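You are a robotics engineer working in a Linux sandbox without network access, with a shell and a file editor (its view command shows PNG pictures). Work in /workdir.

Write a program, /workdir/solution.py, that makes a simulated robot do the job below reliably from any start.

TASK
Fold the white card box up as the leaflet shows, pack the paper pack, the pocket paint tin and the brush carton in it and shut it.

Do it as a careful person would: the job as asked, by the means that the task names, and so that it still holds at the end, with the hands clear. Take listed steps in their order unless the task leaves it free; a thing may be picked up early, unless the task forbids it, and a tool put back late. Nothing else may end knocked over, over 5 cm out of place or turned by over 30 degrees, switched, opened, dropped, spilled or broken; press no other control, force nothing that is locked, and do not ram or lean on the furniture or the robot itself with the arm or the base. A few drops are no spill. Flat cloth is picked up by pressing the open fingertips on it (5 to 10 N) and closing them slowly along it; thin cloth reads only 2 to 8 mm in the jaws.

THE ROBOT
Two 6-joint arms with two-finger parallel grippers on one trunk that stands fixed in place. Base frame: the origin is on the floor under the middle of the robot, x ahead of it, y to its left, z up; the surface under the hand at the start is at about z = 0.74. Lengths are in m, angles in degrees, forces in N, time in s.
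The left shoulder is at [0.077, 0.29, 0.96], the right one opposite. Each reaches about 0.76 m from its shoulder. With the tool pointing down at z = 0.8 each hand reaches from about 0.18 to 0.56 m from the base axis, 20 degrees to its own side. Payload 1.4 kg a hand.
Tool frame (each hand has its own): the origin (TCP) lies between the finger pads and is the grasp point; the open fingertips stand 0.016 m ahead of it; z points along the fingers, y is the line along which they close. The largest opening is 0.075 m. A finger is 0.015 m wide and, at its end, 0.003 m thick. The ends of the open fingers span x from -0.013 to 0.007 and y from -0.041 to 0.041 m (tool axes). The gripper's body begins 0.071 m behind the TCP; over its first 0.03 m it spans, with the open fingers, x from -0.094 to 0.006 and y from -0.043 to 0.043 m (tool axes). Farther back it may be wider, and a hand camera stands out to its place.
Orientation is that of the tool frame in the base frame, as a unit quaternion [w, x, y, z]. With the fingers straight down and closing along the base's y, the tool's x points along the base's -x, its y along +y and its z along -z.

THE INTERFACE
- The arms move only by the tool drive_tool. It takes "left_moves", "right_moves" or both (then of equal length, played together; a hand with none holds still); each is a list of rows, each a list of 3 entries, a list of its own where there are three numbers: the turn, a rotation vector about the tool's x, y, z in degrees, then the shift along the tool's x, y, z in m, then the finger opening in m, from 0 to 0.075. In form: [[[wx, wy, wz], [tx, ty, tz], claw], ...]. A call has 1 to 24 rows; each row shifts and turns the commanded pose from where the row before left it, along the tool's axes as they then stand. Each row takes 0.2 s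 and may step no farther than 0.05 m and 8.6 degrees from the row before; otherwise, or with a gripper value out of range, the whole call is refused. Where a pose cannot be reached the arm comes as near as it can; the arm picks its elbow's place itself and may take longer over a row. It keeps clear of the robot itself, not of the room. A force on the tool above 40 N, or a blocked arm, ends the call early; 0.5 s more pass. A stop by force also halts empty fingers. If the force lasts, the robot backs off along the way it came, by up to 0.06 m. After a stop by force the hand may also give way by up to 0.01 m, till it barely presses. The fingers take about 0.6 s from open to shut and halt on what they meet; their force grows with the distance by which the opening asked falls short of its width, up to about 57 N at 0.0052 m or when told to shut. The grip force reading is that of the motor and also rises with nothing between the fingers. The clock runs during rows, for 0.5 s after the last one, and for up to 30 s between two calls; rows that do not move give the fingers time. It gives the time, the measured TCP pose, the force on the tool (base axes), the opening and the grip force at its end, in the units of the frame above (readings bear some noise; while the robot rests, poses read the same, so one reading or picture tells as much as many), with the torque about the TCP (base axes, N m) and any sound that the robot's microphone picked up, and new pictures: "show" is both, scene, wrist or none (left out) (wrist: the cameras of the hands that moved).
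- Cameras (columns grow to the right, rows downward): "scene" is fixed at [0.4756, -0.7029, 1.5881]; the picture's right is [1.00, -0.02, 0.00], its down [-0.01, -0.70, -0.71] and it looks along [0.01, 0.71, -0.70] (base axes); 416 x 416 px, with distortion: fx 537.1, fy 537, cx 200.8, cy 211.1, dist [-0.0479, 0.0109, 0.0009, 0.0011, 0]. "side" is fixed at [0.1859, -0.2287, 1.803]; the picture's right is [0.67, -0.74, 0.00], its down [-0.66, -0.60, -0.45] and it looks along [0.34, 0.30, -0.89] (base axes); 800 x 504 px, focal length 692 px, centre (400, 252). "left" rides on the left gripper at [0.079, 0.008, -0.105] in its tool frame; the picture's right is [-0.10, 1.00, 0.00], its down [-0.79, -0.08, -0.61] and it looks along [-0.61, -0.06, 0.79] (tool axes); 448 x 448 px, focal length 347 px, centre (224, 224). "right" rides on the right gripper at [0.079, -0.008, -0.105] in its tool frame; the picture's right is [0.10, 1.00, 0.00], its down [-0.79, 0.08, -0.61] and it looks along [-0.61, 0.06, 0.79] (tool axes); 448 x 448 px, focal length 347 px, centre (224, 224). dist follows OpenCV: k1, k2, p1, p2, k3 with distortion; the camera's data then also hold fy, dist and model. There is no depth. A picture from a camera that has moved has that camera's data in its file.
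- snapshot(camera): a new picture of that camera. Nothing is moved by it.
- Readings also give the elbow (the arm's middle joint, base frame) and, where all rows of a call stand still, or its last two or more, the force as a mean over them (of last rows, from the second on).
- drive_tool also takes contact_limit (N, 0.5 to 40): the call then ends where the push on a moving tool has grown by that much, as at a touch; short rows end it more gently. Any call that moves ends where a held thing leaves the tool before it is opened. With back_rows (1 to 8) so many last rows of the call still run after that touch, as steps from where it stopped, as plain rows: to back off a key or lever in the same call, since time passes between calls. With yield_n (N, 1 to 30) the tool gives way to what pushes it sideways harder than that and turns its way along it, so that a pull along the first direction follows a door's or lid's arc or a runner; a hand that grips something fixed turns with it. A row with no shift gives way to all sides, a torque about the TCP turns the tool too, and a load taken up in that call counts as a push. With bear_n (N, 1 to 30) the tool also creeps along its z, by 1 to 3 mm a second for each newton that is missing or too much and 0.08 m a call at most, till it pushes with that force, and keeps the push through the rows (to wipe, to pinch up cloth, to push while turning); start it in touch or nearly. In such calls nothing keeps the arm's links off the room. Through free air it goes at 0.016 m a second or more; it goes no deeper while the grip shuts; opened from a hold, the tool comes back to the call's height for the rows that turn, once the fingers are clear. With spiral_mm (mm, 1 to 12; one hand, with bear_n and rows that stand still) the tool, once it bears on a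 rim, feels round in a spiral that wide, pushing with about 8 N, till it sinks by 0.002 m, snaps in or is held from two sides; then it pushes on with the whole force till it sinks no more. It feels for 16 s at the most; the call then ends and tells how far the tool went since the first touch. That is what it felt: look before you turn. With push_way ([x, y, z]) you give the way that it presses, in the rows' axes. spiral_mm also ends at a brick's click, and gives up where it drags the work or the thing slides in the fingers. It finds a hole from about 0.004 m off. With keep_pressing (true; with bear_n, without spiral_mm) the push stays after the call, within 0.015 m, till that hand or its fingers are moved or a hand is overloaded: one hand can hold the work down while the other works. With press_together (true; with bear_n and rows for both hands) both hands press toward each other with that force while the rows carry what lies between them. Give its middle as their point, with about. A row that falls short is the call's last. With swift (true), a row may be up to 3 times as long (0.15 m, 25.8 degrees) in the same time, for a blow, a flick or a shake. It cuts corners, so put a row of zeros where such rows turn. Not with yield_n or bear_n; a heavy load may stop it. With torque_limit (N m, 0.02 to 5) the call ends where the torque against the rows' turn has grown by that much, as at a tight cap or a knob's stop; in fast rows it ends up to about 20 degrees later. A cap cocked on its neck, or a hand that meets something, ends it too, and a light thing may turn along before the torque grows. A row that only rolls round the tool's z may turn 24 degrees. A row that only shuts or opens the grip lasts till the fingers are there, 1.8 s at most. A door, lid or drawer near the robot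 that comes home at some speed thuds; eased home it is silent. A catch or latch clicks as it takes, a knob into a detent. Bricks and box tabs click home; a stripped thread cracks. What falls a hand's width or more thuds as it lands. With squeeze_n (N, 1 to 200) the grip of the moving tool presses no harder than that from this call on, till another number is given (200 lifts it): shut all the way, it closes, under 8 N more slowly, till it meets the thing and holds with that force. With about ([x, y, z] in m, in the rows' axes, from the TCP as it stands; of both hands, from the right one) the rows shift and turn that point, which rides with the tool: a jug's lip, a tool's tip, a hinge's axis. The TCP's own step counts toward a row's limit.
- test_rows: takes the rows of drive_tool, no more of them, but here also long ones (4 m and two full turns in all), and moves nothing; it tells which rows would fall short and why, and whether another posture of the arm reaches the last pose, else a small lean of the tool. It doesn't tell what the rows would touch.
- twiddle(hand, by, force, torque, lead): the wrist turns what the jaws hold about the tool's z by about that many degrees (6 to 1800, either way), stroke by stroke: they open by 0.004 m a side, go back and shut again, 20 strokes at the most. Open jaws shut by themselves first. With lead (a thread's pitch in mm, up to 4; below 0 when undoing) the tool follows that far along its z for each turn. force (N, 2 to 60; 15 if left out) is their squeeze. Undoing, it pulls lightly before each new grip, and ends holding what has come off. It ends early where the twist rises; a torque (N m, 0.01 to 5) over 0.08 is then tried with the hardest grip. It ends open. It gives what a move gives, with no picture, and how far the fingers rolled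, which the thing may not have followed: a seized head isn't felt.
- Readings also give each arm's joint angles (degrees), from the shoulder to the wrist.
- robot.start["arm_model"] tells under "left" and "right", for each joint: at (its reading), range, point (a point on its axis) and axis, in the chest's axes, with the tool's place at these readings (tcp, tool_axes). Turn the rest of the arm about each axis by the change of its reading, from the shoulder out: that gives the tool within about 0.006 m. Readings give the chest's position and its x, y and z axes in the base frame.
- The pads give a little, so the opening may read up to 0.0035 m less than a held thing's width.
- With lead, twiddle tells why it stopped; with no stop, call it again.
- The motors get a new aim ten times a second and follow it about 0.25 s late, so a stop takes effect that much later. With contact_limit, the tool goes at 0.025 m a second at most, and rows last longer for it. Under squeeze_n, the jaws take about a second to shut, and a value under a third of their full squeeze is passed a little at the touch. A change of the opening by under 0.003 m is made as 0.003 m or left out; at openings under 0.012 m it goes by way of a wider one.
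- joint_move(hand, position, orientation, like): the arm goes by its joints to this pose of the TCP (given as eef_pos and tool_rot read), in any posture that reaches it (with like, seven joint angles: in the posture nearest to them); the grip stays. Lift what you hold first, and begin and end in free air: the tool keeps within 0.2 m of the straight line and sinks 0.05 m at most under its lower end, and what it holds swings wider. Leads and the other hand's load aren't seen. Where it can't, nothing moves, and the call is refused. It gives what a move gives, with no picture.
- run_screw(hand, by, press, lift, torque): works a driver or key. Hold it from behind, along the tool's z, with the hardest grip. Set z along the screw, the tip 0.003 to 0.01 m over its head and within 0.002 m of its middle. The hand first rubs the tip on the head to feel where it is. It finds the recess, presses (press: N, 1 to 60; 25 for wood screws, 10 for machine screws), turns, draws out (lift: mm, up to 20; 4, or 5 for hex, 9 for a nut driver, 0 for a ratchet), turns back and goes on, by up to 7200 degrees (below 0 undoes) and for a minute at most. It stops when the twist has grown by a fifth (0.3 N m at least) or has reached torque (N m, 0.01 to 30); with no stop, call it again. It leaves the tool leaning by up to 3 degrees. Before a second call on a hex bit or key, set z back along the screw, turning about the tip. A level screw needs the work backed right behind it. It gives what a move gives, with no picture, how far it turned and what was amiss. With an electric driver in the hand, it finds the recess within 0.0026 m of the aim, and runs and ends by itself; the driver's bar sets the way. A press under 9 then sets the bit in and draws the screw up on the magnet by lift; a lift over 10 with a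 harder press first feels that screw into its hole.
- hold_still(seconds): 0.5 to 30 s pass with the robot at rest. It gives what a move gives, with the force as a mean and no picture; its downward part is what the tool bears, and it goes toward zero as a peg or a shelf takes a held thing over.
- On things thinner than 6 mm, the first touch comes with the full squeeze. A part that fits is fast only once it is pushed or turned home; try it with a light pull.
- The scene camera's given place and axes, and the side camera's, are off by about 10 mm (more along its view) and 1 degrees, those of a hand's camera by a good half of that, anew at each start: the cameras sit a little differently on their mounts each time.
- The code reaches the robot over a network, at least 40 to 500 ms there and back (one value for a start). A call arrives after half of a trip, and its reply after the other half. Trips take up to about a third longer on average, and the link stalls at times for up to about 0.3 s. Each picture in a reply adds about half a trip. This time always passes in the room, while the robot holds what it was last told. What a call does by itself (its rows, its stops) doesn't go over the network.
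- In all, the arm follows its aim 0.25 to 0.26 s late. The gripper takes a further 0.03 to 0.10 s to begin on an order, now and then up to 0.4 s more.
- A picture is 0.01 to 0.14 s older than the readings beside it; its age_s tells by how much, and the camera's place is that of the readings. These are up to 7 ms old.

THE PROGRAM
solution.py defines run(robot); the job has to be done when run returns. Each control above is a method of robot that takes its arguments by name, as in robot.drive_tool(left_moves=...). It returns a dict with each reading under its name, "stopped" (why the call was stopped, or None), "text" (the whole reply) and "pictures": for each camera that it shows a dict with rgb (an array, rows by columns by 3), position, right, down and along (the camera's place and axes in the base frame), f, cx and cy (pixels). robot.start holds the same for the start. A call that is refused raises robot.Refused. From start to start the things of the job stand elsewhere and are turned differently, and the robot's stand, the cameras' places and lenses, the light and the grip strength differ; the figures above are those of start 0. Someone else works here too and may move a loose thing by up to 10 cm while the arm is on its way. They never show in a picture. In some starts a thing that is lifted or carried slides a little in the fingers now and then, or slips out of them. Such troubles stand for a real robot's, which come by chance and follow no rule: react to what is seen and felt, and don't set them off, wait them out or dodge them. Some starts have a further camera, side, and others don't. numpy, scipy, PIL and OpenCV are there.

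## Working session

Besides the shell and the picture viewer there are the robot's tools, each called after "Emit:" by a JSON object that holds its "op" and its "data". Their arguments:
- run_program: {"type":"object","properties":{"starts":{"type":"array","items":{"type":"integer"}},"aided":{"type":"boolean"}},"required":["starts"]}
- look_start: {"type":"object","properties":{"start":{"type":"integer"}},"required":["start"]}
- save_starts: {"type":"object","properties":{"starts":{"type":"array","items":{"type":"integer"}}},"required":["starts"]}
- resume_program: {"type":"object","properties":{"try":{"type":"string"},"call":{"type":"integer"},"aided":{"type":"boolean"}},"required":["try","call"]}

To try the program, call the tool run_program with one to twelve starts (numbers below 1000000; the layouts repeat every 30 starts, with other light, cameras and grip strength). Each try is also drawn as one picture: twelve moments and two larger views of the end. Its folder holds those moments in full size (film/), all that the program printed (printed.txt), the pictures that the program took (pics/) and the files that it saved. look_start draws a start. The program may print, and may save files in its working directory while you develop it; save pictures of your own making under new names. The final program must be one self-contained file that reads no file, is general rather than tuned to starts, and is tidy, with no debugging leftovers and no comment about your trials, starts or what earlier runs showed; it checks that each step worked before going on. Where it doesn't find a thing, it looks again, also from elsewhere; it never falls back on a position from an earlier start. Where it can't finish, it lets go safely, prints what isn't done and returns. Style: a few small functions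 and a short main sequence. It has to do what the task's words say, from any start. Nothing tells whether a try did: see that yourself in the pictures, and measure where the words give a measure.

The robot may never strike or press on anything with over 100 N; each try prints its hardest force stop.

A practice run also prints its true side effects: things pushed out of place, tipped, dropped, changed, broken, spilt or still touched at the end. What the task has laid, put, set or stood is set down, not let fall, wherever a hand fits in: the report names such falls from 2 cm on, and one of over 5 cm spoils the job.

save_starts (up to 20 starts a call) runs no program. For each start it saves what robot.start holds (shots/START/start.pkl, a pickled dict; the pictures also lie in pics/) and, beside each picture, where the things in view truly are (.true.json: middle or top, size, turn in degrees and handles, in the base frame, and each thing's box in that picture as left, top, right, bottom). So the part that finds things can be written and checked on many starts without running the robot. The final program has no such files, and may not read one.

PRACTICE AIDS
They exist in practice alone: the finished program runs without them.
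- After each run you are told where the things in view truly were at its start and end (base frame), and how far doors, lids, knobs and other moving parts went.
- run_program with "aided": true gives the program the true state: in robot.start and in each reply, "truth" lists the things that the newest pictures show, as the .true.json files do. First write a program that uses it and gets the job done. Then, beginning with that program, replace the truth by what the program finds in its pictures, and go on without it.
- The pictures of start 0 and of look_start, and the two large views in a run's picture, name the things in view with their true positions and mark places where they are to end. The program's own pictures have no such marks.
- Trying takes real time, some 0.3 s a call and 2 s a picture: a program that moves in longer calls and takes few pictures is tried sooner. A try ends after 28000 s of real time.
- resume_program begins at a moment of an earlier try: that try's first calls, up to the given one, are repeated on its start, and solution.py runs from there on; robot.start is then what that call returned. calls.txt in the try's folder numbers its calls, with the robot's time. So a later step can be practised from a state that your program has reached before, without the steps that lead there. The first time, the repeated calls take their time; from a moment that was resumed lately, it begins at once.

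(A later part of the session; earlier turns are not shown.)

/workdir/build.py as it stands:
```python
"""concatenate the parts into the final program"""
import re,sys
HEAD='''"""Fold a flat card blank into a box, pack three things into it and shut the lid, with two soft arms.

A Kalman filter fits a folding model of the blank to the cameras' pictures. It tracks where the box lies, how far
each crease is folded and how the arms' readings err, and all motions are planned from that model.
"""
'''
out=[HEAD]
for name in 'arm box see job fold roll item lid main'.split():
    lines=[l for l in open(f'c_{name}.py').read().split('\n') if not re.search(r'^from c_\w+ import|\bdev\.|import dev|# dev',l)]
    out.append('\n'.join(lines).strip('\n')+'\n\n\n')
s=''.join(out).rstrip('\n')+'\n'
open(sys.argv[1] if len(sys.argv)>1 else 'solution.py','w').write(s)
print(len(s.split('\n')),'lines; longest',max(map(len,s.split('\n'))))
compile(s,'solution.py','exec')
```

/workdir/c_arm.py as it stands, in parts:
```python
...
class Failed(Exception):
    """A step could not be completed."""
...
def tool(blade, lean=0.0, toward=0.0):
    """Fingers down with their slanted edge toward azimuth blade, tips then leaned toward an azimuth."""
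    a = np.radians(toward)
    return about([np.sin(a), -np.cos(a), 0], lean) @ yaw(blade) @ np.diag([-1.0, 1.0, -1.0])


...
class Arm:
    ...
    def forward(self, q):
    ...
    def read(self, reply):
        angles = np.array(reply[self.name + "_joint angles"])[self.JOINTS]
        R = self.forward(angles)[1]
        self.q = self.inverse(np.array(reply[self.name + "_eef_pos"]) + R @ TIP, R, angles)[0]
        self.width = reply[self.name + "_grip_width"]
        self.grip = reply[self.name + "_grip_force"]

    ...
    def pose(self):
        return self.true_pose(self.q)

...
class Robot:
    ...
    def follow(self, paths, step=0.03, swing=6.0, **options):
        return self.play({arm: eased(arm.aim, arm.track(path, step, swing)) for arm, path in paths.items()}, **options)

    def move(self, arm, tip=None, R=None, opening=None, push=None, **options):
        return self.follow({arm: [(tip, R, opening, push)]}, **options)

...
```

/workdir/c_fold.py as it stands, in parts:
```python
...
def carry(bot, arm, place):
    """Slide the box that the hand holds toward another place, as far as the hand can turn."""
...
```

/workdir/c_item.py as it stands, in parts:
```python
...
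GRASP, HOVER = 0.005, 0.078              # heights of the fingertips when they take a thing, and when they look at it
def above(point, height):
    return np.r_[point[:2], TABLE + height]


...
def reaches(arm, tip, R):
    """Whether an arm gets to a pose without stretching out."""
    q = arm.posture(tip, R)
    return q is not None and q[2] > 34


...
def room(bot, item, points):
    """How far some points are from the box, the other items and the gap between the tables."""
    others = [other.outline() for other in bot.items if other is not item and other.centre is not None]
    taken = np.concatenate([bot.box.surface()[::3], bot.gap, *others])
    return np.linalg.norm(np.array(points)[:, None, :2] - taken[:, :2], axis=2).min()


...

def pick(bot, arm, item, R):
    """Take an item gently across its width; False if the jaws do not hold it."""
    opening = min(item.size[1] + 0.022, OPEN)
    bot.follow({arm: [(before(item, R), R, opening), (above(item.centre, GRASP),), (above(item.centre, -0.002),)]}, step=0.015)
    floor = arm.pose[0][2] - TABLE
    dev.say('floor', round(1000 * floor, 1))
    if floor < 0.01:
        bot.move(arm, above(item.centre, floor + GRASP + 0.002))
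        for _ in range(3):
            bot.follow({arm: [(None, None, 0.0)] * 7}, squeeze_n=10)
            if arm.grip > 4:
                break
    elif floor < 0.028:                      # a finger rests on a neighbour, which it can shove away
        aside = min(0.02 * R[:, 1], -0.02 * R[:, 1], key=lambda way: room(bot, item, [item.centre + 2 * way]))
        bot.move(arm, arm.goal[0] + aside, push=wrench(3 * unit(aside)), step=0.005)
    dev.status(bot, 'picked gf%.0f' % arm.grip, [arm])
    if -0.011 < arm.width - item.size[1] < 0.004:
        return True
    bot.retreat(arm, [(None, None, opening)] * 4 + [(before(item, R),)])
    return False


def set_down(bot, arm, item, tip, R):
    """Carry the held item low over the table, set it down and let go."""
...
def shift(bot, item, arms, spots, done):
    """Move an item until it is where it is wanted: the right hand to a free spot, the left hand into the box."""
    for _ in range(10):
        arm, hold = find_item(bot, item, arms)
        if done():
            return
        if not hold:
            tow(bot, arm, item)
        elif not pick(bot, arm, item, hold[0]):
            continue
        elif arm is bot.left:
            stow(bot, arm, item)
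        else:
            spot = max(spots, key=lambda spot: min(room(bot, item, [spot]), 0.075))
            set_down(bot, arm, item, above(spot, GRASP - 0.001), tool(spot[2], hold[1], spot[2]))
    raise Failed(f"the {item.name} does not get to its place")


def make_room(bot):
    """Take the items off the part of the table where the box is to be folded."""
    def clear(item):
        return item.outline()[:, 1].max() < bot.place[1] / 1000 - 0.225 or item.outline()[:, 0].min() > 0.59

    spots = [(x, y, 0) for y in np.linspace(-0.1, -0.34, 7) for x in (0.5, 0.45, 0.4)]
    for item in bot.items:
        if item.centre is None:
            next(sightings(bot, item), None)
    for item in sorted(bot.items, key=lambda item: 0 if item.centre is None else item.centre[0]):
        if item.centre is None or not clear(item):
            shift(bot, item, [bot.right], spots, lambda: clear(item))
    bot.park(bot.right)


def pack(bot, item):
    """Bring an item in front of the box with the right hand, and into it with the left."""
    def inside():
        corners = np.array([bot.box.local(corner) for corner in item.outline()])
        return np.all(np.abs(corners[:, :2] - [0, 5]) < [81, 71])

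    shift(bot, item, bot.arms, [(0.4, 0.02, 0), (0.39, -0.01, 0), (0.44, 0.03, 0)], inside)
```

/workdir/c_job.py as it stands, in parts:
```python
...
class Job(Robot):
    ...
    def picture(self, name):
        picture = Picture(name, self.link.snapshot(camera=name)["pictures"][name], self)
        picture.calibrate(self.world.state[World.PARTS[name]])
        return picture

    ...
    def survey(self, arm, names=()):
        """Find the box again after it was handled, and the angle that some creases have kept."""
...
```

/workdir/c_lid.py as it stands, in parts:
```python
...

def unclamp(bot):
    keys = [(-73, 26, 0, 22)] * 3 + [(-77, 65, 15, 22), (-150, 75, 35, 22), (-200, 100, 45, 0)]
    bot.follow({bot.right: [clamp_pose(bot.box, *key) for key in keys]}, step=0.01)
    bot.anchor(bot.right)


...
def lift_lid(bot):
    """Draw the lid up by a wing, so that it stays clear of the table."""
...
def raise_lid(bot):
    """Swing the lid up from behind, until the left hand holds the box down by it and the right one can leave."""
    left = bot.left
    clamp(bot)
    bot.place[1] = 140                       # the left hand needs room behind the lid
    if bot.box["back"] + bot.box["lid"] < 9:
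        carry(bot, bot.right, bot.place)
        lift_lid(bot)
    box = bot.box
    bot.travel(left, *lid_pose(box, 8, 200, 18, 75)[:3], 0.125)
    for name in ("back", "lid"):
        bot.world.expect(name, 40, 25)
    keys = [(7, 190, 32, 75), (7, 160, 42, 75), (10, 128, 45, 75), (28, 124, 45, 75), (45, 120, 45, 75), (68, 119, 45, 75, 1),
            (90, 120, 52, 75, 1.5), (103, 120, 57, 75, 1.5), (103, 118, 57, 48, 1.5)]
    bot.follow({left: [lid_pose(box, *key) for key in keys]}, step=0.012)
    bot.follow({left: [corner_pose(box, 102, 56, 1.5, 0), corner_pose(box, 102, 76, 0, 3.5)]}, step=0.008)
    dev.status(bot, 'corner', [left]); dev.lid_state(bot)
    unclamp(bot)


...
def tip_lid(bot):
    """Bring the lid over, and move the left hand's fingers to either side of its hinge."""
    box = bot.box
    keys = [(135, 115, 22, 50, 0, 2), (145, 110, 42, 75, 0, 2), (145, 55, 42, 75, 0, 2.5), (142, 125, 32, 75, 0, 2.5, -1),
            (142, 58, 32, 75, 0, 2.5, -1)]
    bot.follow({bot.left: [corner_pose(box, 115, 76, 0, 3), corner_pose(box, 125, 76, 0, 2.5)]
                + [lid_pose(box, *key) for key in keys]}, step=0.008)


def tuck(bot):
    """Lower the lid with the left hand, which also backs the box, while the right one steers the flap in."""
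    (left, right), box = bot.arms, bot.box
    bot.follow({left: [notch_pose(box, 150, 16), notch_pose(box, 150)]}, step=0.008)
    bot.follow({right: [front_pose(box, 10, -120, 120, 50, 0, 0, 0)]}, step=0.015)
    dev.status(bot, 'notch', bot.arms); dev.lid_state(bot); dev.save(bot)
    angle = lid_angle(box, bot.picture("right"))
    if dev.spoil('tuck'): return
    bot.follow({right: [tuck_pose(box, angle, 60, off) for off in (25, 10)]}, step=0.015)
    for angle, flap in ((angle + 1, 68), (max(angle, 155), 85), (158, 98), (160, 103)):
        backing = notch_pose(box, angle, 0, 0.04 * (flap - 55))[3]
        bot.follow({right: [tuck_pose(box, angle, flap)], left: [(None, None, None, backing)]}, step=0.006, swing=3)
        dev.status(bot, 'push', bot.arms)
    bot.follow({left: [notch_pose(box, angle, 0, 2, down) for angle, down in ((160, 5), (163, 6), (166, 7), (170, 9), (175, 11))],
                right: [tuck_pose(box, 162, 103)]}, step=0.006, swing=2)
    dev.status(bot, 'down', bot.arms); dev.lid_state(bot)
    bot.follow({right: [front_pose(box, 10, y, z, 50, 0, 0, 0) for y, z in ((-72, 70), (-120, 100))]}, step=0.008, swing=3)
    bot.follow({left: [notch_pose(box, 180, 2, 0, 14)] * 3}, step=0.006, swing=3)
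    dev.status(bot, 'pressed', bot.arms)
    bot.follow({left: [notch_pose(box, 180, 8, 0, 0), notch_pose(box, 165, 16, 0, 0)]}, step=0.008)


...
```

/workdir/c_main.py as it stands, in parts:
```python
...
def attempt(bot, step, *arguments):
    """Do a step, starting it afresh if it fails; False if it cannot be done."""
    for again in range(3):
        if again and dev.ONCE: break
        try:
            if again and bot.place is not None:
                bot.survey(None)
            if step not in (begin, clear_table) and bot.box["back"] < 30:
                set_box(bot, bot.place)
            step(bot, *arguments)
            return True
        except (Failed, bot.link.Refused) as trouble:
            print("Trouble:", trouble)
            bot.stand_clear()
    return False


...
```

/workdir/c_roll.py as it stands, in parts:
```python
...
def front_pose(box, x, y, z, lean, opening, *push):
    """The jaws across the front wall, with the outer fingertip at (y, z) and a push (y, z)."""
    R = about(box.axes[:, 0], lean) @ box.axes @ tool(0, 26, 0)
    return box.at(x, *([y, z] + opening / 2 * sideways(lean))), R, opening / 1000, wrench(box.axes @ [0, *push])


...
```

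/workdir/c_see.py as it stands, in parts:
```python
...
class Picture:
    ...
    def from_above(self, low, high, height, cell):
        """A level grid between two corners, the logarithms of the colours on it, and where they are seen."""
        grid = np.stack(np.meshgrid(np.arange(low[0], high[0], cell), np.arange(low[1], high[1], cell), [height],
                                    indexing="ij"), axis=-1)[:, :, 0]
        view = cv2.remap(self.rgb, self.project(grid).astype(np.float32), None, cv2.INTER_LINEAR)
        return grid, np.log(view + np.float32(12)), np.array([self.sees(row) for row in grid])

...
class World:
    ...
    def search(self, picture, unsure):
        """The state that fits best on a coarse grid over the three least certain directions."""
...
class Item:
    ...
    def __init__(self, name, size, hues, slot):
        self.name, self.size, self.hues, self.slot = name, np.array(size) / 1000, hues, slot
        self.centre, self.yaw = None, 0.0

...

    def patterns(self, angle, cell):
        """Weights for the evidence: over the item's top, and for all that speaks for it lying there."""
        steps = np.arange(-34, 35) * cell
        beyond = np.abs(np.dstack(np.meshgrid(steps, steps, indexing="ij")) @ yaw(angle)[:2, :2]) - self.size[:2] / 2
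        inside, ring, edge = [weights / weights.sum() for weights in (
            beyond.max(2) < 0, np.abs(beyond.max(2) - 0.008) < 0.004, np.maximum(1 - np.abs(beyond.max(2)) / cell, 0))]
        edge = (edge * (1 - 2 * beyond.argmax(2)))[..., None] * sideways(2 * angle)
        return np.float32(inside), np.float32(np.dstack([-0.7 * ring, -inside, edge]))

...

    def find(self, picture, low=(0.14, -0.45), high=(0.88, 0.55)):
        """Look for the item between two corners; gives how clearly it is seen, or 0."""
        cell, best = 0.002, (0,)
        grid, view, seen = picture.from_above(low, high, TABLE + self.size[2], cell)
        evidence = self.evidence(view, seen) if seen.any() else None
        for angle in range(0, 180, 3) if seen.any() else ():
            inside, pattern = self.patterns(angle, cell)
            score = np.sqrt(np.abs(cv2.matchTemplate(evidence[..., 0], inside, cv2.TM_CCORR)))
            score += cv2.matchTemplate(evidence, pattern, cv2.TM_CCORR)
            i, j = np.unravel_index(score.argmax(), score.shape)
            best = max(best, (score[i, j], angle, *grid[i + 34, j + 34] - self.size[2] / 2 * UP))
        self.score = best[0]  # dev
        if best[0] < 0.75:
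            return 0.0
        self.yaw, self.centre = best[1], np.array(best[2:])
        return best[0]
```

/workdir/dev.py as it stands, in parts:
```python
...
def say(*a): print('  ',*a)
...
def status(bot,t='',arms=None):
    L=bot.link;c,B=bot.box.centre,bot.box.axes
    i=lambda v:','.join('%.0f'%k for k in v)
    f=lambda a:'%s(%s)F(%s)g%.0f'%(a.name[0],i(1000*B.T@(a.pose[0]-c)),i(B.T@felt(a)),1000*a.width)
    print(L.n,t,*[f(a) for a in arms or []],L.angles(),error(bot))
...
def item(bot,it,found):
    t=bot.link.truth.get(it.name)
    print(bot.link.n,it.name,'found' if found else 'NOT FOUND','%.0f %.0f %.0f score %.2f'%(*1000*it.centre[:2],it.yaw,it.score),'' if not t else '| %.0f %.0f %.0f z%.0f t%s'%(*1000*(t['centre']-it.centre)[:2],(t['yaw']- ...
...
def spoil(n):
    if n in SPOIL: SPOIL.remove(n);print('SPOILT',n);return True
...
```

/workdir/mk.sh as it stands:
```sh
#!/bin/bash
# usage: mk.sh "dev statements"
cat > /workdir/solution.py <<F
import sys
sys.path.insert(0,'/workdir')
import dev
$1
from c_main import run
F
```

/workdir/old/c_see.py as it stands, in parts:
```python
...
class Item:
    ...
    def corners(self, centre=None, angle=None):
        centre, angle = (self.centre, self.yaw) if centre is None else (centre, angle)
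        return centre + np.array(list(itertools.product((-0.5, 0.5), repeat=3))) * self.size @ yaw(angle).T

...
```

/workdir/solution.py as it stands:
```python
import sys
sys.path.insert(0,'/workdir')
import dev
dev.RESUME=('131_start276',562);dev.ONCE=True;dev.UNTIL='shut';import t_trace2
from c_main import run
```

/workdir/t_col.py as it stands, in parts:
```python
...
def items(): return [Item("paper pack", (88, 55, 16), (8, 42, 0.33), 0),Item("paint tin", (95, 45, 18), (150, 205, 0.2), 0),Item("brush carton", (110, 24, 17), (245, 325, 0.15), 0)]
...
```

```bash
cd /workdir && python3 - <<'E'
s=open('c_lid.py').read()
s=s.replace('''    bot.place[1] = 140                       # the left hand needs room behind the lid
    if bot.box["back"] + bot.box["lid"] < 9:
        carry(bot, bot.right, bot.place)
        lift_lid(bot)
''','''    carry(bot, bot.right, bot.place - [0, 57, 0])        # the left hand needs room behind the lid
    if bot.box["back"] + bot.box["lid"] < 9:
        lift_lid(bot)
    else:
        bot.survey(bot.right)
''')
s=s.replace('''    """Bring the lid over, and move the left hand's fingers to either side of its hinge."""
    box = bot.box
''','''    """Bring the lid over while the right hand keeps the box from sliding, and get the left fingers astride its hinge."""
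    box = bot.box
    bot.follow({bot.right: [front_pose(box, 10, y, 30, 50, 0, 0, 0) for y in (-150, -87)]}, step=0.012)
''')
s=s.replace('''bot.follow({right: [front_pose(box, 10, -120, 120, 50, 0, 0, 0)]}, step=0.015)''','''bot.follow({right: [front_pose(box, 10, y, z, 50, 0, 0, 0) for y, z in ((-105, 45), (-120, 120))]}, step=0.015)''')
s=s.replace("    if dev.spoil('tuck'): return\n","    if dev.spoil('tuck'): return\n    if dev.spoil('flap'): raise Failed('spoilt')\n")
s=s.replace("    unclamp(bot)\n\n\ndef lid_angle","    unclamp(bot)\n    if dev.spoil('corner'): raise Failed('spoilt')\n\n\ndef lid_angle")
open('c_lid.py','w').write(s)
s=open('c_main.py').read()
s=s.replace('''if step not in (begin, clear_table) and bot.box["back"] < 30:''','''if step not in (begin, clear_table, shut, press_home):''')
open('c_main.py','w').write(s)
E
./mk.sh "dev.RESUME=('131_start276',562);dev.SPOIL=['corner','flap']"
python3 - <<'E'
import glob,re,collections,numpy as np
R=collections.defaultdict(list)
for f in sorted(glob.glob('/workdir/runs/1[13][0-9]_start*/log.txt')):
    L=open(f).read().split('\n')
    for i,l in enumerate(L):
        if l.strip().startswith('floor'):
            m=re.search(r'picked gf(\d+) (\w)\((\S+),(\S+),(\S+)\)F.*g(\d+)',L[i+1]);it=re.search(r'(paper|paint|brush).*found (\d+) (\S+)',L[i-1])
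            if m and it: R[m[2],int(it[2])<290].append((float(l.split()[1]),int(m[5]),it[1],int(m[6]),f[14:-8]))
for k,v in R.items():
    a=np.array([x[:2] for x in v]);print(k,len(v),np.percentile(a[:,0],[0,10,50,90,100]),np.percentile(a[:,1]-a[:,0],[0,10,50,90,100]))
    print([x for x in v if not -11<x[3]-{'paper':55,'paint':45,'brush':24}[x[2]]<4])
print(R['r',True])
E
```

```text
('r', False) 191 [-5.  -2.8 -0.5  1.7 15.9] [-0.3  4.5  6.4  9.  19.4]
[(15.9, 16, 'paper', 74, '117_start218'), (15.3, 15, 'paper', 74, '117_start218'), (13.9, 14, 'paint', 67, '119_start231'), (1.7, 10, 'paper', 0, '130_start265')]
('l', False) 156 [-1.4 -0.   1.3  2.3 16.2] [ 0.8   3.45  6.    8.95 10.9 ]
[(16.2, 17, 'paper', 75, '119_start227'), (2.2, 13, 'paper', 0, '130_start266')]
('r', True) 6 [ 1.3   1.45  2.    9.25 15.1 ] [-2.1   2.15  7.15  8.5   8.9 ]
[(15.1, 13, 'paper', 75, '119_start228'), (1.9, 10, 'paint', 18, '131_start274')]
[(2.1, 11, 'paint', 45, '112_start36'), (1.3, 9, 'paint', 45, '114_start65'), (15.1, 13, 'paper', 75, '119_start228'), (1.9, 10, 'paint', 18, '131_start274'), (1.6, 8, 'paint', 45, '131_start275'), (3.4, 10, 'paint', 45, '131_start276')]
```

Emit:
{"op": "resume_program", "data": {"try": "131_start276", "call": 562, "aided": true}}

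```text
start 276: the program ran to its end; ended at 1342 s after 109 calls; force stops 0; side effects: none; picture: runs/133_start276/film.png
truly, at the start (base frame, m): white card box middle [0.404, 0.084, 0.741], turned 2.0 degrees; paper pack middle [0.381, -0.217, 0.748], turned 167.0 degrees; white card box inside top [0.404, 0.086, 0.743], turned 2.0 degrees; pocket paint tin middle [0.246, -0.172, 0.749], turned -12.0 degrees; brush carton middle [0.505, -0.221, 0.748], turned 44.0 degrees; white card box inner wall middle [0.41, -0.074, 0.741], turned to -0.0 degrees (shut 90.0, open 0.0); white card box left side middle [0.292, 0.079, 0.741], turned to 0.0 degrees (shut 90.0, open 0.0); white card box wall top middle [0.409, -0.046, 0.741], turned to -0.0 degrees (shut 90.0, open 0.0); white card box left front ear middle [0.297, -0.023, 0.741], turned to -0.0 degrees (shut 90.0, open 0.0); white card box left back ear middle [0.288, 0.18, 0.741], turned to 0.0 degrees (shut 90.0, open 0.0); white card box front wall middle [0.408, -0.018, 0.741], turned to -0.0 degrees (shut 90.0, open 0.0); white card box back wall middle [0.4, 0.186, 0.741], turned to -0.0 degrees (shut 90.0, open 0.0); white card box left lid wing middle [0.294, 0.281, 0.741], turned to 0.0 degrees (shut 90.0, open 0.0); white card box right front ear middle [0.519, -0.014, 0.741], turned to -0.0 degrees (shut 90.0, open 0.0); white card box lid middle [0.395, 0.282, 0.741], turned to 0.0 degrees (shut 90.0, open 0.0); white card box right side middle [0.515, 0.089, 0.741], turned to 0.0 degrees (shut 90.0, open 0.0)
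truly, at the end (base frame, m): white card box middle [0.419, 0.126, 0.741], turned -2.0 degrees; white card box inside top [0.42, 0.128, 0.743], turned -2.0 degrees; pocket paint tin middle [0.394, 0.102, 0.752], turned -1.0 degrees; brush carton middle [0.468, 0.13, 0.751], turned -92.0 degrees; white page block middle [0.434, 0.566, 0.801], turned 0.0 degrees; slotted block middle [0.434, 0.61, 0.753], turned -90.0 degrees; white card box left back ear middle [0.364, 0.202, 0.767], turned to 90.0 degrees (shut 90.0, open 0.0); white card box back wall middle [0.422, 0.204, 0.767], turned to 87.7 degrees (shut 90.0, open 0.0); white card box left lid wing middle [0.337, 0.134, 0.769], turned to 87.9 degrees (shut 90.0, open 0.0); white card box left side middle [0.333, 0.13, 0.767], turned to 89.7 degrees (shut 90.0, open 0.0); white card box right back ear middle [0.481, 0.197, 0.767], turned to 90.0 degrees (shut 90.0, open 0.0); white card box lid middle [0.42, 0.133, 0.788], turned to 94.9 degrees (shut 90.0, open 0.0)
truly, parts that move: white card box inner wall turns from 90 (shut) to 0 (open) degrees: -0 at the start, -0 to 99.1 on the way, 86.7 at the end; white card box left side turns from 90 (shut) to 0 (open) degrees: 0 at the start, 0 to 89.7 on the way, 89.7 at the end; white card box wall top turns from 90 (shut) to 0 (open) degrees: -0 at the start, -0 to 93.8 on the way, 93.7 at the end; white card box left front ear turns from 90 (shut) to 0 (open) degrees: -0 at the start, -0 to 90 on the way, 89.8 at the end; white card box left back ear turns from 90 (shut) to 0 (open) degrees: 0 at the start, 0 to 90.4 on the way, 90 at the end; white card box front wall turns from 90 (shut) to 0 (open) degrees: -0 at the start, -0 to 90.5 on the way, 89.5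 at the end; white card box back wall turns from 90 (shut) to 0 (open) degrees: -0 at the start, -1.2 to 90.5 on the way, 87.7 at the end; white card box left lid wing turns from 90 (shut) to 0 (open) degrees: 0 at the start, 0 to 88 on the way, 87.9 at the end
```

```bash
cd /workdir && grep -v "push\|scores\|showing\|saved at\|^      " runs/133_start276/log.txt | cut -c1-140 | head -30
```

```text
567 see at 402 189 -2 [0.5 0.9] | 15 0 -1 t0
569 clamp r(-61,-75,24)F(-0,-1,-6)g9 LW=88 flap=59 LF=90 | 15 -2 -0 t0
570 carried r(-55,-109,24)F(-0,-2,-5)g9  | 15 -31 1 t3
573 see at 404 159 0 [0.5 0.8] | 13 -2 -0 t3
574 pinched l(80,232,20)F(1,0,-5)g2  | 13 -2 -0 t3
575 lifted l(86,160,135)F(-2,-3,2)g2 lid=23 | 16 -7 -1 t4
582 corner l(16,39,178)F(0,-0,-4)g43 LB=89 flap=84 | 15 -8 -0 t1
SPOILT corner
Trouble: spoilt
593 see back 18/35 lid 37/8 at 405 151 1  | 13 -1 -1 t0
597 see at 405 152 -0 [0.4 0.8] | 13 -2 0 t0
599 clamp r(-60,-76,25)F(-0,-0,-7)g9 inner=97 back=35 lid=8 flap=60 | 14 -4 0 t0
600 carried r(-58,-80,25)F(1,-1,-7)g9  | 14 -4 0 t1
602 see at 406 148 0  | 13 -1 -0 t1
607 corner l(18,41,176)F(0,-1,-5)g43 top=83 lid=20 flap=82 | 14 -3 -1 t0
613 notch l(14,54,57)F(1,-0,-1)g60 r(6,-121,117)F(-2,-3,1)g0 RB=90 back=90 lid=60 flap=59 | 13 -6 -0 t0
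   lid 151.5 1.7047956
SPOILT flap
Trouble: spoilt
625 see back 56/48 lid 23/31 at 408 131 -2  | 12 -3 -1 t0
628 see at 407 132 -2 [0.5 0.9] | 13 -4 -1 t0
630 clamp r(-62,-77,21)F(-1,-1,-5)g9 back=47 lid=31 | 13 -6 -1 t0
631 carried r(-62,-75,21)F(-1,0,-6)g9  | 14 -5 -0 t0
633 see at 406 132 -1  | 15 -5 -1 t0
638 corner l(15,41,171)F(-0,0,-2)g43 back=64 lid=46 flap=66 | 15 -4 -1 t0
644 notch l(14,54,57)F(0,0,0)g60 r(7,-121,118)F(-2,-3,2)g0 back=90 lid=60 flap=59 | 14 -7 -1 t0
   lid 151.5 1.7441807
651 down l(11,50,45)F(-1,-0,-7)g57 r(-1,-58,68)F(-0,1,0)g0 lid=92 flap=88 | 13 -4 -1 t0
653 pressed l(9,51,42)F(1,1,-18)g57 r(8,-121,98)F(-2,-3,2)g0 back=88 lid=95 flap=85 | 13 -4 -1 t0
661 see back 92/88 lid 90/95 at 406 133 -1  | 13 -7 -1 t0
```

```bash
cd /workdir && for r in 130_start265 130_start266; do grep -B2 -A2 "picked.*g0 " runs/$r/log.txt | cut -c1-100; done; python3 - <<'E'
s=open('c_see.py').read()
s=s.replace('''    def patterns(self, angle, cell):
        """Weights for the evidence: over the item's top, and for all that speaks for it lying there."""''','''    @staticmethod
    def patterns(size, angle, cell):
        """Weights for the evidence: over a block's top, and for all that speaks for it lying there."""''')
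s=s.replace("@ yaw(angle)[:2, :2]) - self.size[:2] / 2","@ yaw(angle)[:2, :2]) - size[:2] / 2")
i=s.index('    def find(self, picture, low')
s=s[:i]+'''    def best_match(self, picture, low, high, size):
        """Score, yaw and centre of the likeliest block of this colour and a size between two corners."""
        cell, best = 0.002, (0,)
        grid, view, seen = picture.from_above(low, high, TABLE + size[2], cell)
        evidence = self.evidence(view, seen) if seen.any() else None
        for angle in range(0, 180, 3) if seen.any() else ():
            inside, pattern = self.patterns(size, angle, cell)
            score = np.sqrt(np.abs(cv2.matchTemplate(evidence[..., 0], inside, cv2.TM_CCORR)))
            score += cv2.matchTemplate(evidence, pattern, cv2.TM_CCORR)
            i, j = np.unravel_index(score.argmax(), score.shape)
            best = max(best, (score[i, j], angle, *grid[i + 34, j + 34] - size[2] / 2 * UP))
        return best

    def find(self, picture, low=(0.14, -0.45), high=(0.88, 0.55)):
        """Look for the item, lying flat or else on its edge; gives how clearly it is seen, or 0."""
        for size, least in ((self.size, 0.75), (self.size[[0, 2, 1]], 0.95)):
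            score, *pose = self.best_match(picture, low, high, size)
            self.score = score  # dev
            if score > least:
                self.yaw, self.centre = pose[0], np.array(pose[1:])
                return score
        return 0.0
'''
open('c_see.py','w').write(s)
s=open('c_item.py').read()
s=s.replace('''        bot.move(arm, above(item.centre, floor + GRASP + 0.002))
''','''        bot.move(arm, above(item.centre, -0.007))
        dev.say('deeper', round(1000 * (arm.pose[0][2] - TABLE), 1))
        bot.move(arm, above(item.centre, arm.pose[0][2] - TABLE + GRASP + 0.002))
''')
s=s.replace('''    if -0.011 < arm.width - item.size[1] < 0.004:
        return True
''','''    if abs(arm.width - item.size[2]) < 0.0025:
        lay_flat(bot, arm, item)
    elif -0.011 < arm.width - item.size[1] < 0.004:
        return True
''')
s=s.replace('''def pick(bot''','''def lay_flat(bot, arm, item):
    """Tip over an item that stands on its edge between the jaws."""
    tip, R = arm.goal
    way = max(R[:, 1], -R[:, 1], key=lambda way: min(room(bot, item, [tip + 0.04 * way]), 0.04) + 0.001 * way[0])
    top = tip + (0.8 * item.size[1] - GRASP) * UP
    bot.follow({arm: [(tip, R, OPEN)] * 4 + [(top,), (top + (OPEN / 2 + 0.35 * item.size[1]) * way,)]}, step=0.006)
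    dev.status(bot, 'tipped', [arm])


def pick(bot''')
open('c_item.py','w').write(s)
E
cat > t_edge.py <<'E'
import dev
from c_main import *
old=dev.restore
def restore(bot,*a):
    old(bot,*a)
    for arm in bot.arms:
        e=arm.error;arm.read(bot.link.start);arm.command=arm.forward(arm.q)[:2];arm.aim=arm.q.copy();arm.adrift=True;arm.opening=OPEN
dev.restore=restore
E
./mk.sh "dev.RESUME=('131_start274',554);dev.UNTIL='paint';import t_edge"; grep -h "picked" runs/13[01]*/log.txt | grep -o "g[0-9]* *$" | sort | uniq -c | tr '\n' ' '
```

```text
481 paper pack found 564 -238 0 score 1.89 
   floor 1.7
486 picked gf0 r(178,-429,10)F(0,-0,3)g0  
489 paper pack found 642 -224 0 score 1.79 
491 paper pack found 642 -222 0 score 1.79 
542 paper pack found 406 14 0 score 1.90 
   floor 2.2
547 picked gf0 l(4,-184,13)F(1,0,1)g0  
550 paper pack found 492 26 177 score 1.89 
553 paper pack found 484 26 177 score 1.82 
      2 g0         1 g16         1 g17         1 g18        23 g23        12 g24        37 g45         9 g54        34 g55   
```

Emit:
{"op": "resume_program", "data": {"try": "131_start274", "call": 597, "aided": true}}

```text
start 274: the program ran to its end; ended at 1313 s after 55 calls; force stops 0; side effects: none; picture: runs/134_start274/film.png
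truly, at the start (base frame, m): white card box middle [0.435, 0.203, 0.741], turned 10.0 degrees; paper pack middle [0.315, -0.061, 0.748], turned -128.0 degrees; white card box inside top [0.435, 0.205, 0.743], turned 10.0 degrees; pocket paint tin middle [0.248, -0.205, 0.749], turned -55.0 degrees; brush carton middle [0.45, -0.212, 0.748], turned -170.0 degrees; white card box left side middle [0.325, 0.184, 0.741], turned to 0.0 degrees (shut 90.0, open 0.0); white card box left front ear middle [0.342, 0.083, 0.741], turned to -0.0 degrees (shut 90.0, open 0.0); white card box left back ear middle [0.309, 0.284, 0.741], turned to 0.0 degrees (shut 90.0, open 0.0); white card box front wall middle [0.452, 0.103, 0.741], turned to -0.0 degrees (shut 90.0, open 0.0); white card box back wall middle [0.418, 0.303, 0.741], turned to -0.0 degrees (shut 90.0, open 0.0); white card box wall top middle [0.457, 0.075, 0.741], turned to -0.0 degrees (shut 90.0, open 0.0); white card box inner wall middle [0.462, 0.047, 0.741], turned to 0.0 degrees (shut 90.0, open 0.0); white card box left lid wing middle [0.302, 0.385, 0.741], turned to 0.0 degrees (shut 90.0, open 0.0); white card box lid middle [0.402, 0.399, 0.741], turned to 0.0 degrees (shut 90.0, open 0.0); white card box right side middle [0.545, 0.222, 0.741], turned to 0.0 degrees (shut 90.0, open 0.0); white card box right front ear middle [0.562, 0.121, 0.741], turned to -0.0 degrees (shut 90.0, open 0.0)
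truly, at the end (base frame, m): white card box middle [0.411, 0.187, 0.741], turned -1.0 degrees; paper pack middle [0.386, 0.225, 0.751], turned 179.0 degrees; white card box inside top [0.411, 0.189, 0.743], turned -1.0 degrees; pocket paint tin middle [0.39, 0.162, 0.752], turned 0.0 degrees; brush carton middle [0.45, -0.212, 0.748], turned -170.0 degrees; white card box wall top middle [0.409, 0.114, 0.792], turned to 82.0 degrees (shut 90.0, open 0.0); white card box inner wall middle [0.409, 0.118, 0.768], turned to 97.1 degrees (shut 90.0, open 0.0); white card box front wall middle [0.409, 0.11, 0.767], turned to 89.5 degrees (shut 90.0, open 0.0); white card box left front ear middle [0.351, 0.115, 0.767], turned to 89.6 degrees (shut 90.0, open 0.0); white card box left side middle [0.324, 0.189, 0.767], turned to 89.0 degrees (shut 90.0, open 0.0); white card box left back ear middle [0.354, 0.263, 0.767], turned to 87.8 degrees (shut 90.0, open 0.0); white card box right side middle [0.498, 0.185, 0.767], turned to 89.0 degrees (shut 90.0, open 0.0); white card box right back ear middle [0.471, 0.258, 0.767], turned to 92.8 degrees (shut 90.0, open 0.0); white card box back wall middle [0.413, 0.289, 0.741], turned to 0.0 degrees (shut 90.0, open 0.0); white card box lid middle [0.415, 0.385, 0.741], turned to 0.0 degrees (shut 90.0, open 0.0); white card box left lid wing middle [0.333, 0.39, 0.761], turned to 89.6 degrees (shut 90.0, open 0.0)
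truly, parts that move: white card box left side turns from 90 (shut) to 0 (open) degrees: 0 at the start, 0 to 136.6 on the way, 89 at the end; white card box left front ear turns from 90 (shut) to 0 (open) degrees: -0 at the start, -4.3 to 154.3 on the way, 89.6 at the end; white card box left back ear turns from 90 (shut) to 0 (open) degrees: 0 at the start, -4.3 to 160.2 on the way, 87.8 at the end; white card box front wall turns from 90 (shut) to 0 (open) degrees: -0 at the start, -0.7 to 91.6 on the way, 89.5 at the end; white card box back wall turns from 90 (shut) to 0 (open) degrees: -0 at the start, -1.3 to 1.5 on the way, 0 at the end; white card box wall top turns from 90 (shut) to 0 (open) degrees: -0 at the start, -0.1 to 85.4 on the way, 82 at the end; white card box inner wall turns from 90 (shut) to 0 (open) degrees: 0 at the start, 0 to 122.5 on the way, 97.1 at the end; white card box left lid wing turns from 90 (shut) to 0 (open) degrees: 0 at the start, 0 to 154 on the way, 89.6 at the end
```

```bash
cd /workdir && cut -c1-130 runs/134_start274/log.txt | head -30
```

```text
== pack the paint tin t=1191 real=1075 saved at 554
557 paint tin found 234 -192 129 score 1.25 | 14 -9 -2 z22 t90
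559 paint tin found 236 -194 129 score 1.44 | 12 -7 -2 z22 t90
   floor 1.7
   deeper 1.6
563 picked gf9 r(-163,-384,10)F(-0,1,-0)g18 LF=90 top=82 front=90 inner=97 | 10 -4 -1 t0
564 tipped r(-124,-351,39)F(-1,1,0)g75 RF=90 | 10 -4 -1 t0
567 paint tin found 256 -178 129 score 1.34 | 15 -5 -2 z9 t180
569 paint tin found 256 -176 129 score 1.45 | 15 -7 -2 z9 t180
   floor 1.7
   deeper 1.5
573 picked gf12 r(-142,-363,10)F(-0,-0,0)g45  | 10 -4 -1 t0
   at limit right [36. 81. 19. 88. 83. 37.] 0.0009
  STOP 574 stopped in row 14 (right hand): the held thing left the tool; the commanded pose is now the measured one
574 set down r(-25,-202,34)F(0,-5,23)g14  | 10 -4 -1 t0
581 paint tin found 348 -81 153 score 1.66 | -76 -101 -26 z9 t180
584 paint tin found 340 -79 156 score 1.68 | -68 -103 -29 z9 t180
   floor 0.0
   deeper -0.2
588 picked gf12 r(-63,-272,6)F(1,-0,4)g45 R=89 | 10 -4 -1 t0
590 set down r(-2,-175,8)F(-0,1,-7)g45 RB=93 | 10 -4 -1 t0
595 paint tin found 403 13 0 score 1.59 | 9 -4 -2 z9 t180
   floor -0.2
   deeper -0.4
599 picked gf20 l(1,-180,6)F(0,0,3)g45  | 10 -4 -1 t0
602 see at 401 191 0  | 10 -4 -1 t0
603 slid -2 l(-24,-25,74)F(1,0,1)g45  | 10 -4 -1 t0
605 set down l(-25,-24,8)F(0,0,-5)g45  | 10 -4 -1 t0
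609 paint tin found 382 167 0 score 1.71 | 8 -5 0 z12 t180
== stop t=1312 real=1142 saved at 609
```

```bash
cd /workdir && python3 - <<'E'
s=open('c_item.py').read()
s=s.replace('''        bot.move(arm, above(item.centre, -0.007))
        dev.say('deeper', round(1000 * (arm.pose[0][2] - TABLE), 1))
        bot.move(arm, above(item.centre, arm.pose[0][2] - TABLE + GRASP + 0.002))
''','''        bot.move(arm, above(item.centre, floor + GRASP + 0.001))
''')
s=s.replace("if abs(arm.width - item.size[2]) < 0.0025:","if abs(arm.width - item.size[2]) < 0.0025 and item.tipped < 3:")
s=s.replace("    dev.status(bot, 'tipped', [arm])\n","    dev.status(bot, 'tipped', [arm])\n    item.tipped += 1\n")
s=s.replace('''            spot = max(spots, key=lambda spot: min(room(bot, item, [spot]), 0.075))
            set_down(bot, arm, item, above(spot, GRASP - 0.001), tool(spot[2], hold[1], spot[2]))
''','''            R, tips = tool(0, hold[1]), [above(spot, GRASP - 0.001) for spot in spots]
            set_down(bot, arm, item, max(tips, key=lambda tip: (reaches(arm, tip, R), min(room(bot, item, [tip]), 0.075))), R)
''')
s=s.replace("spots = [(x, y, 0) for y","spots = [(x, y) for y")
s=s.replace("[(0.4, 0.02, 0), (0.39, -0.01, 0), (0.44, 0.03, 0)]","[(0.4, 0.02), (0.39, -0.01), (0.44, 0.03), (0.36, -0.02)]")
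open('c_item.py','w').write(s)
s=open('c_see.py').read()
s=s.replace("self.centre, self.yaw = None, 0.0","self.centre, self.yaw, self.tipped = None, 0.0, 0")
open('c_see.py','w').write(s)
E
sed -n '/fold the right front ear/,/fold the left front/p' runs/131_start280/log.txt | cut -c1-140; grep -h "STOP" runs/1[13][0-9]_start*/log.txt | grep -v "left the tool" | wc -l
python3 - <<'E'
import glob,re
for f in sorted(glob.glob('/workdir/runs/11[6-9]_start*/log.txt')):
    cur=''
    L=open(f).read().split('\n')
    for i,l in enumerate(L):
        if l.startswith('=='): cur=l[3:28]
        if 'STOP' in l and 'left the tool' not in l: print(f[14:-8],cur,l[:45],'|',L[i+1][:30])
E
cat > t_edge2.py <<'E'
import t_edge,dev
from c_main import *
old=dev.restore
def restore(bot,*a):
    old(bot,*a);bot.items[2].centre=np.array([.522,-.106,.748]);bot.items[2].yaw=99
dev.restore=restore
E
./mk.sh "dev.RESUME=('130_start269',521);dev.UNTIL='brush';import t_edge2"
```

```text
== fold the right front ear t=414 real=438 saved at 189
196 see at 404 207 1  
198 ear l(87,-112,25)F(-0,-0,-3)g2  
200 turned l(55,-45,26)F(-1,1,-2)g2 r(-47,-171,-0)F(0,1,-21)g0  
  STOP 204 stopped in row 3 (left hand): the force on the tool passed its limit at 40 N (the readings are from after the 
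205 squeezed l(78,-58,12)F(4,8,-18)g58 r(-47,-173,-1)F(-0,1,-20)g0  
212 see RF 74/nan at 399 208 2  
220 see at 401 211 2  
223 squeezed l(79,-44,17)F(0,-1,3)g15 r(-47,-171,-0)F(0,2,-22)g0  
229 see RF 93/nan at 395 212 4  
== fold the left front ear t=509 real=541 saved at 229
7
117_start211 fold the left side t=243    STOP 119 stopped in row 3 (left hand): the  | 120 pinched 30 gf11 l(-87,26,1
117_start218 pack the paper pack t=985   STOP 536 stopped in row 8 (right hand): the |    floor 1.3
119_start217 make room for folding t=3   STOP 42 stopped in row 6 (left hand): the f |   prise 69/67 gf10 z-1 lean 27
```

Emit:
{"op": "resume_program", "data": {"try": "130_start269", "call": 596, "aided": true}}

```text
start 269: the program ran to its end; ended at 1280 s after 100 calls; force stops 0; side effects: none; picture: runs/135_start269/film.png
truly, at the start (base frame, m): white card box middle [0.401, 0.173, 0.741], turned 13.0 degrees; paper pack middle [0.446, -0.106, 0.748], turned 167.0 degrees; white card box inside top [0.4, 0.174, 0.743], turned 13.0 degrees; pocket paint tin middle [0.3, -0.116, 0.749], turned -1.0 degrees; brush carton middle [0.646, -0.085, 0.748], turned -82.0 degrees; white card box left side middle [0.292, 0.147, 0.741], turned to 0.0 degrees (shut 90.0, open 0.0); white card box left back ear middle [0.269, 0.246, 0.741], turned to 0.0 degrees (shut 90.0, open 0.0); white card box left front ear middle [0.315, 0.048, 0.741], turned to -0.0 degrees (shut 90.0, open 0.0); white card box back wall middle [0.378, 0.272, 0.741], turned to -0.0 degrees (shut 90.0, open 0.0); white card box front wall middle [0.424, 0.073, 0.741], turned to -0.0 degrees (shut 90.0, open 0.0); white card box left lid wing middle [0.257, 0.346, 0.741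], turned to 0.0 degrees (shut 90.0, open 0.0); white card box wall top middle [0.43, 0.046, 0.741], turned to -0.0 degrees (shut 90.0, open 0.0); white card box lid middle [0.356, 0.366, 0.741], turned to 0.0 degrees (shut 90.0, open 0.0); white card box inner wall middle [0.437, 0.018, 0.741], turned to -0.0 degrees (shut 90.0, open 0.0); white card box right side middle [0.51, 0.198, 0.741], turned to 0.0 degrees (shut 90.0, open 0.0); white card box right back ear middle [0.487, 0.296, 0.741], turned to 0.0 degrees (shut 90.0, open 0.0)
truly, at the end (base frame, m): white card box middle [0.408, 0.192, 0.741], turned -1.0 degrees; paper pack middle [0.386, 0.226, 0.751], turned 179.0 degrees; white card box inside top [0.408, 0.193, 0.743], turned -1.0 degrees; pocket paint tin middle [0.386, 0.165, 0.752], turned -2.0 degrees; brush carton middle [0.461, 0.198, 0.755], turned 88.0 degrees; white card box right side middle [0.495, 0.189, 0.767], turned to 88.9 degrees (shut 90.0, open 0.0); white card box right back ear middle [0.469, 0.262, 0.767], turned to 92.4 degrees (shut 90.0, open 0.0); white card box right front ear middle [0.464, 0.117, 0.767], turned to 89.6 degrees (shut 90.0, open 0.0); white card box wall top middle [0.406, 0.118, 0.792], turned to 80.0 degrees (shut 90.0, open 0.0); white card box inner wall middle [0.406, 0.122, 0.768], turned to 99.1 degrees (shut 90.0, open 0.0); white card box front wall middle [0.406, 0.115, 0.767], turned to 89.5 degrees (shut 90.0, open 0.0); white card box back wall middle [0.411, 0.293, 0.741], turned to 0.0 degrees (shut 90.0, open 0.0); white card box left back ear middle [0.351, 0.27, 0.767], turned to 82.2 degrees (shut 90.0, open 0.0); white card box left side middle [0.321, 0.194, 0.767], turned to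 88.7 degrees (shut 90.0, open 0.0); white card box right lid wing middle [0.495, 0.391, 0.761], turned to 89.3 degrees (shut 90.0, open 0.0); white card box lid middle [0.413, 0.39, 0.741], turned to -0.0 degrees (shut 90.0, open 0.0)
truly, parts that move: white card box left side turns from 90 (shut) to 0 (open) degrees: 0 at the start, 0 to 137.6 on the way, 88.7 at the end; white card box left back ear turns from 90 (shut) to 0 (open) degrees: 0 at the start, -6.2 to 160.1 on the way, 82.2 at the end; white card box left front ear turns from 90 (shut) to 0 (open) degrees: -0 at the start, -6.2 to 153.7 on the way, 89.7 at the end; white card box back wall turns from 90 (shut) to 0 (open) degrees: -0 at the start, -1.4 to 1.9 on the way, 0 at the end; white card box front wall turns from 90 (shut) to 0 (open) degrees: -0 at the start, -1.3 to 92.2 on the way, 89.5 at the end; white card box left lid wing turns from 90 (shut) to 0 (open) degrees: 0 at the start, 0 to 148.4 on the way, 85.4 at the end; white card box wall top turns from 90 (shut) to 0 (open) degrees: -0 at the start, -0.1 to 83.3 on the way, 80 at the end; white card box lid turns from 90 (shut) to 0 (open) degrees: 0 at the start, -0.2 to 3.2 on the way, -0 at the end
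```

```bash
cd /workdir && grep -v floor runs/135_start269/log.txt | cut -c1-110 | head -34
```

```text
== pack the brush carton t=1070 real=951 saved at 521
524 brush carton found 530 -108 99 score 0.92 | -4 -4 -1 z12 t90
535 brush carton found 528 -104 99 score 1.05 | -2 -8 -1 z12 t90
538 picked gf13 r(125,-295,2)F(-0,0,4)g16 RW=89 RB=92 | 2 -2 -0 t0
   at limit right [ 20.  80.  21.  77.  73. -78.] 0.0003
   at limit right [ 20.  80.  21.  75.  73. -78.] 0.0008
   at limit right [ 20.  80.  21.  74.  73. -78.] 0.0012
539 tipped r(161,-293,6)F(0,0,-0)g75  | 2 -2 -0 t0
542 brush carton found 550 -102 96 score 1.05 | 3 -6 0 z12 t90
544 brush carton found 556 -100 96 score 0.92 | -3 -8 0 z12 t90
554 brush carton found 554 -96 96 score 0.90 | -1 -12 0 z12 t90
556 brush carton found 554 -96 96 score 0.94 | -1 -12 0 z12 t90
560 brush carton found 556 -100 96 score 0.90 | -3 -8 0 z12 t90
564 brush carton found 552 -102 99 score 1.02 | 1 -6 -3 z12 t90
567 picked gf8 r(156,-291,17)F(0,1,-2)g16  | 2 -2 -0 t0
   at limit right [ 20.  80.  21.  77.  73. -78.] 0.0004
   at limit right [ 20.  80.  21.  75.  73. -78.] 0.0008
   at limit right [ 20.  80.  21.  74.  73. -78.] 0.0013
   at limit right [ 19.  80.  21.  73.  73. -78.] 0.0017
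   at limit right [ 19.  80.  21.  72.  73. -78.] 0.0021
   at limit right [ 19.  80.  21.  70.  73. -78.] 0.0025
   at limit right [ 19.  80.  21.  69.  73. -78.] 0.003
568 tipped r(167,-294,6)F(4,1,-4)g75  | 2 -2 -0 t0
572 brush carton found 554 -104 99 score 1.27 | 3 -3 -1 z12 t90
574 on item r(175,-294,17)F(1,1,-8)g0  | 2 -2 -0 t0
575 towed r(115,-301,18)F(-2,1,-9)g0  | 2 -2 -0 t0
579 brush carton found 508 -103 99 score 1.04 | 4 -5 -2 z12 t90
581 brush carton found 514 -101 96 score 0.83 | -2 -7 1 z12 t90
591 brush carton found 514 -100 99 score 0.95 | -2 -8 -2 z12 t90
594 picked gf9 r(111,-292,3)F(-0,0,5)g17  | 2 -2 -0 t0
   at limit right [ 26.  80.  21.  79.  88. -72.] 0.0004
   at limit right [ 26.  80.  21.  78.  88. -73.] 0.0008
   at limit right [ 26.  80.  21.  77.  88. -73.] 0.0012
   at limit right [ 26.  80.  21.  76.  88. -74.] 0.0016
```

```bash
cd /workdir && python3 - <<'E'
s=open('c_item.py').read()
s=s.replace('''    if abs(arm.width - item.size[2]) < 0.0025 and item.tipped < 3:
        lay_flat(bot, arm, item)
    elif -0.011 < arm.width - item.size[1] < 0.004:
        return True
''','''    if -0.011 < arm.width - item.size[1] < 0.004:
        return True
    if abs(arm.width - item.size[2]) < 0.004:
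        lay_flat(bot, arm, item)
''')
s=s.replace("    item.tipped += 1\n","")
s=s.replace('''    way = max(R[:, 1], -R[:, 1], key=lambda way: min(room(bot, item, [tip + 0.04 * way]), 0.04) + 0.001 * way[0])
''','''    inward = above((0.42, -0.08), 0) - tip
    way = max(R[:, 1], -R[:, 1], key=lambda way: (min(room(bot, item, [tip + 0.04 * way]), 0.03), way @ inward))
''')
open('c_item.py','w').write(s)
s=open('c_see.py').read()
s=s.replace("self.centre, self.yaw, self.tipped = None, 0.0, 0","self.centre, self.yaw = None, 0.0")
open('c_see.py','w').write(s)
E
./mk.sh ""; python3 build.py /tmp/s.py
```

```text
1889 lines; longest 132
```

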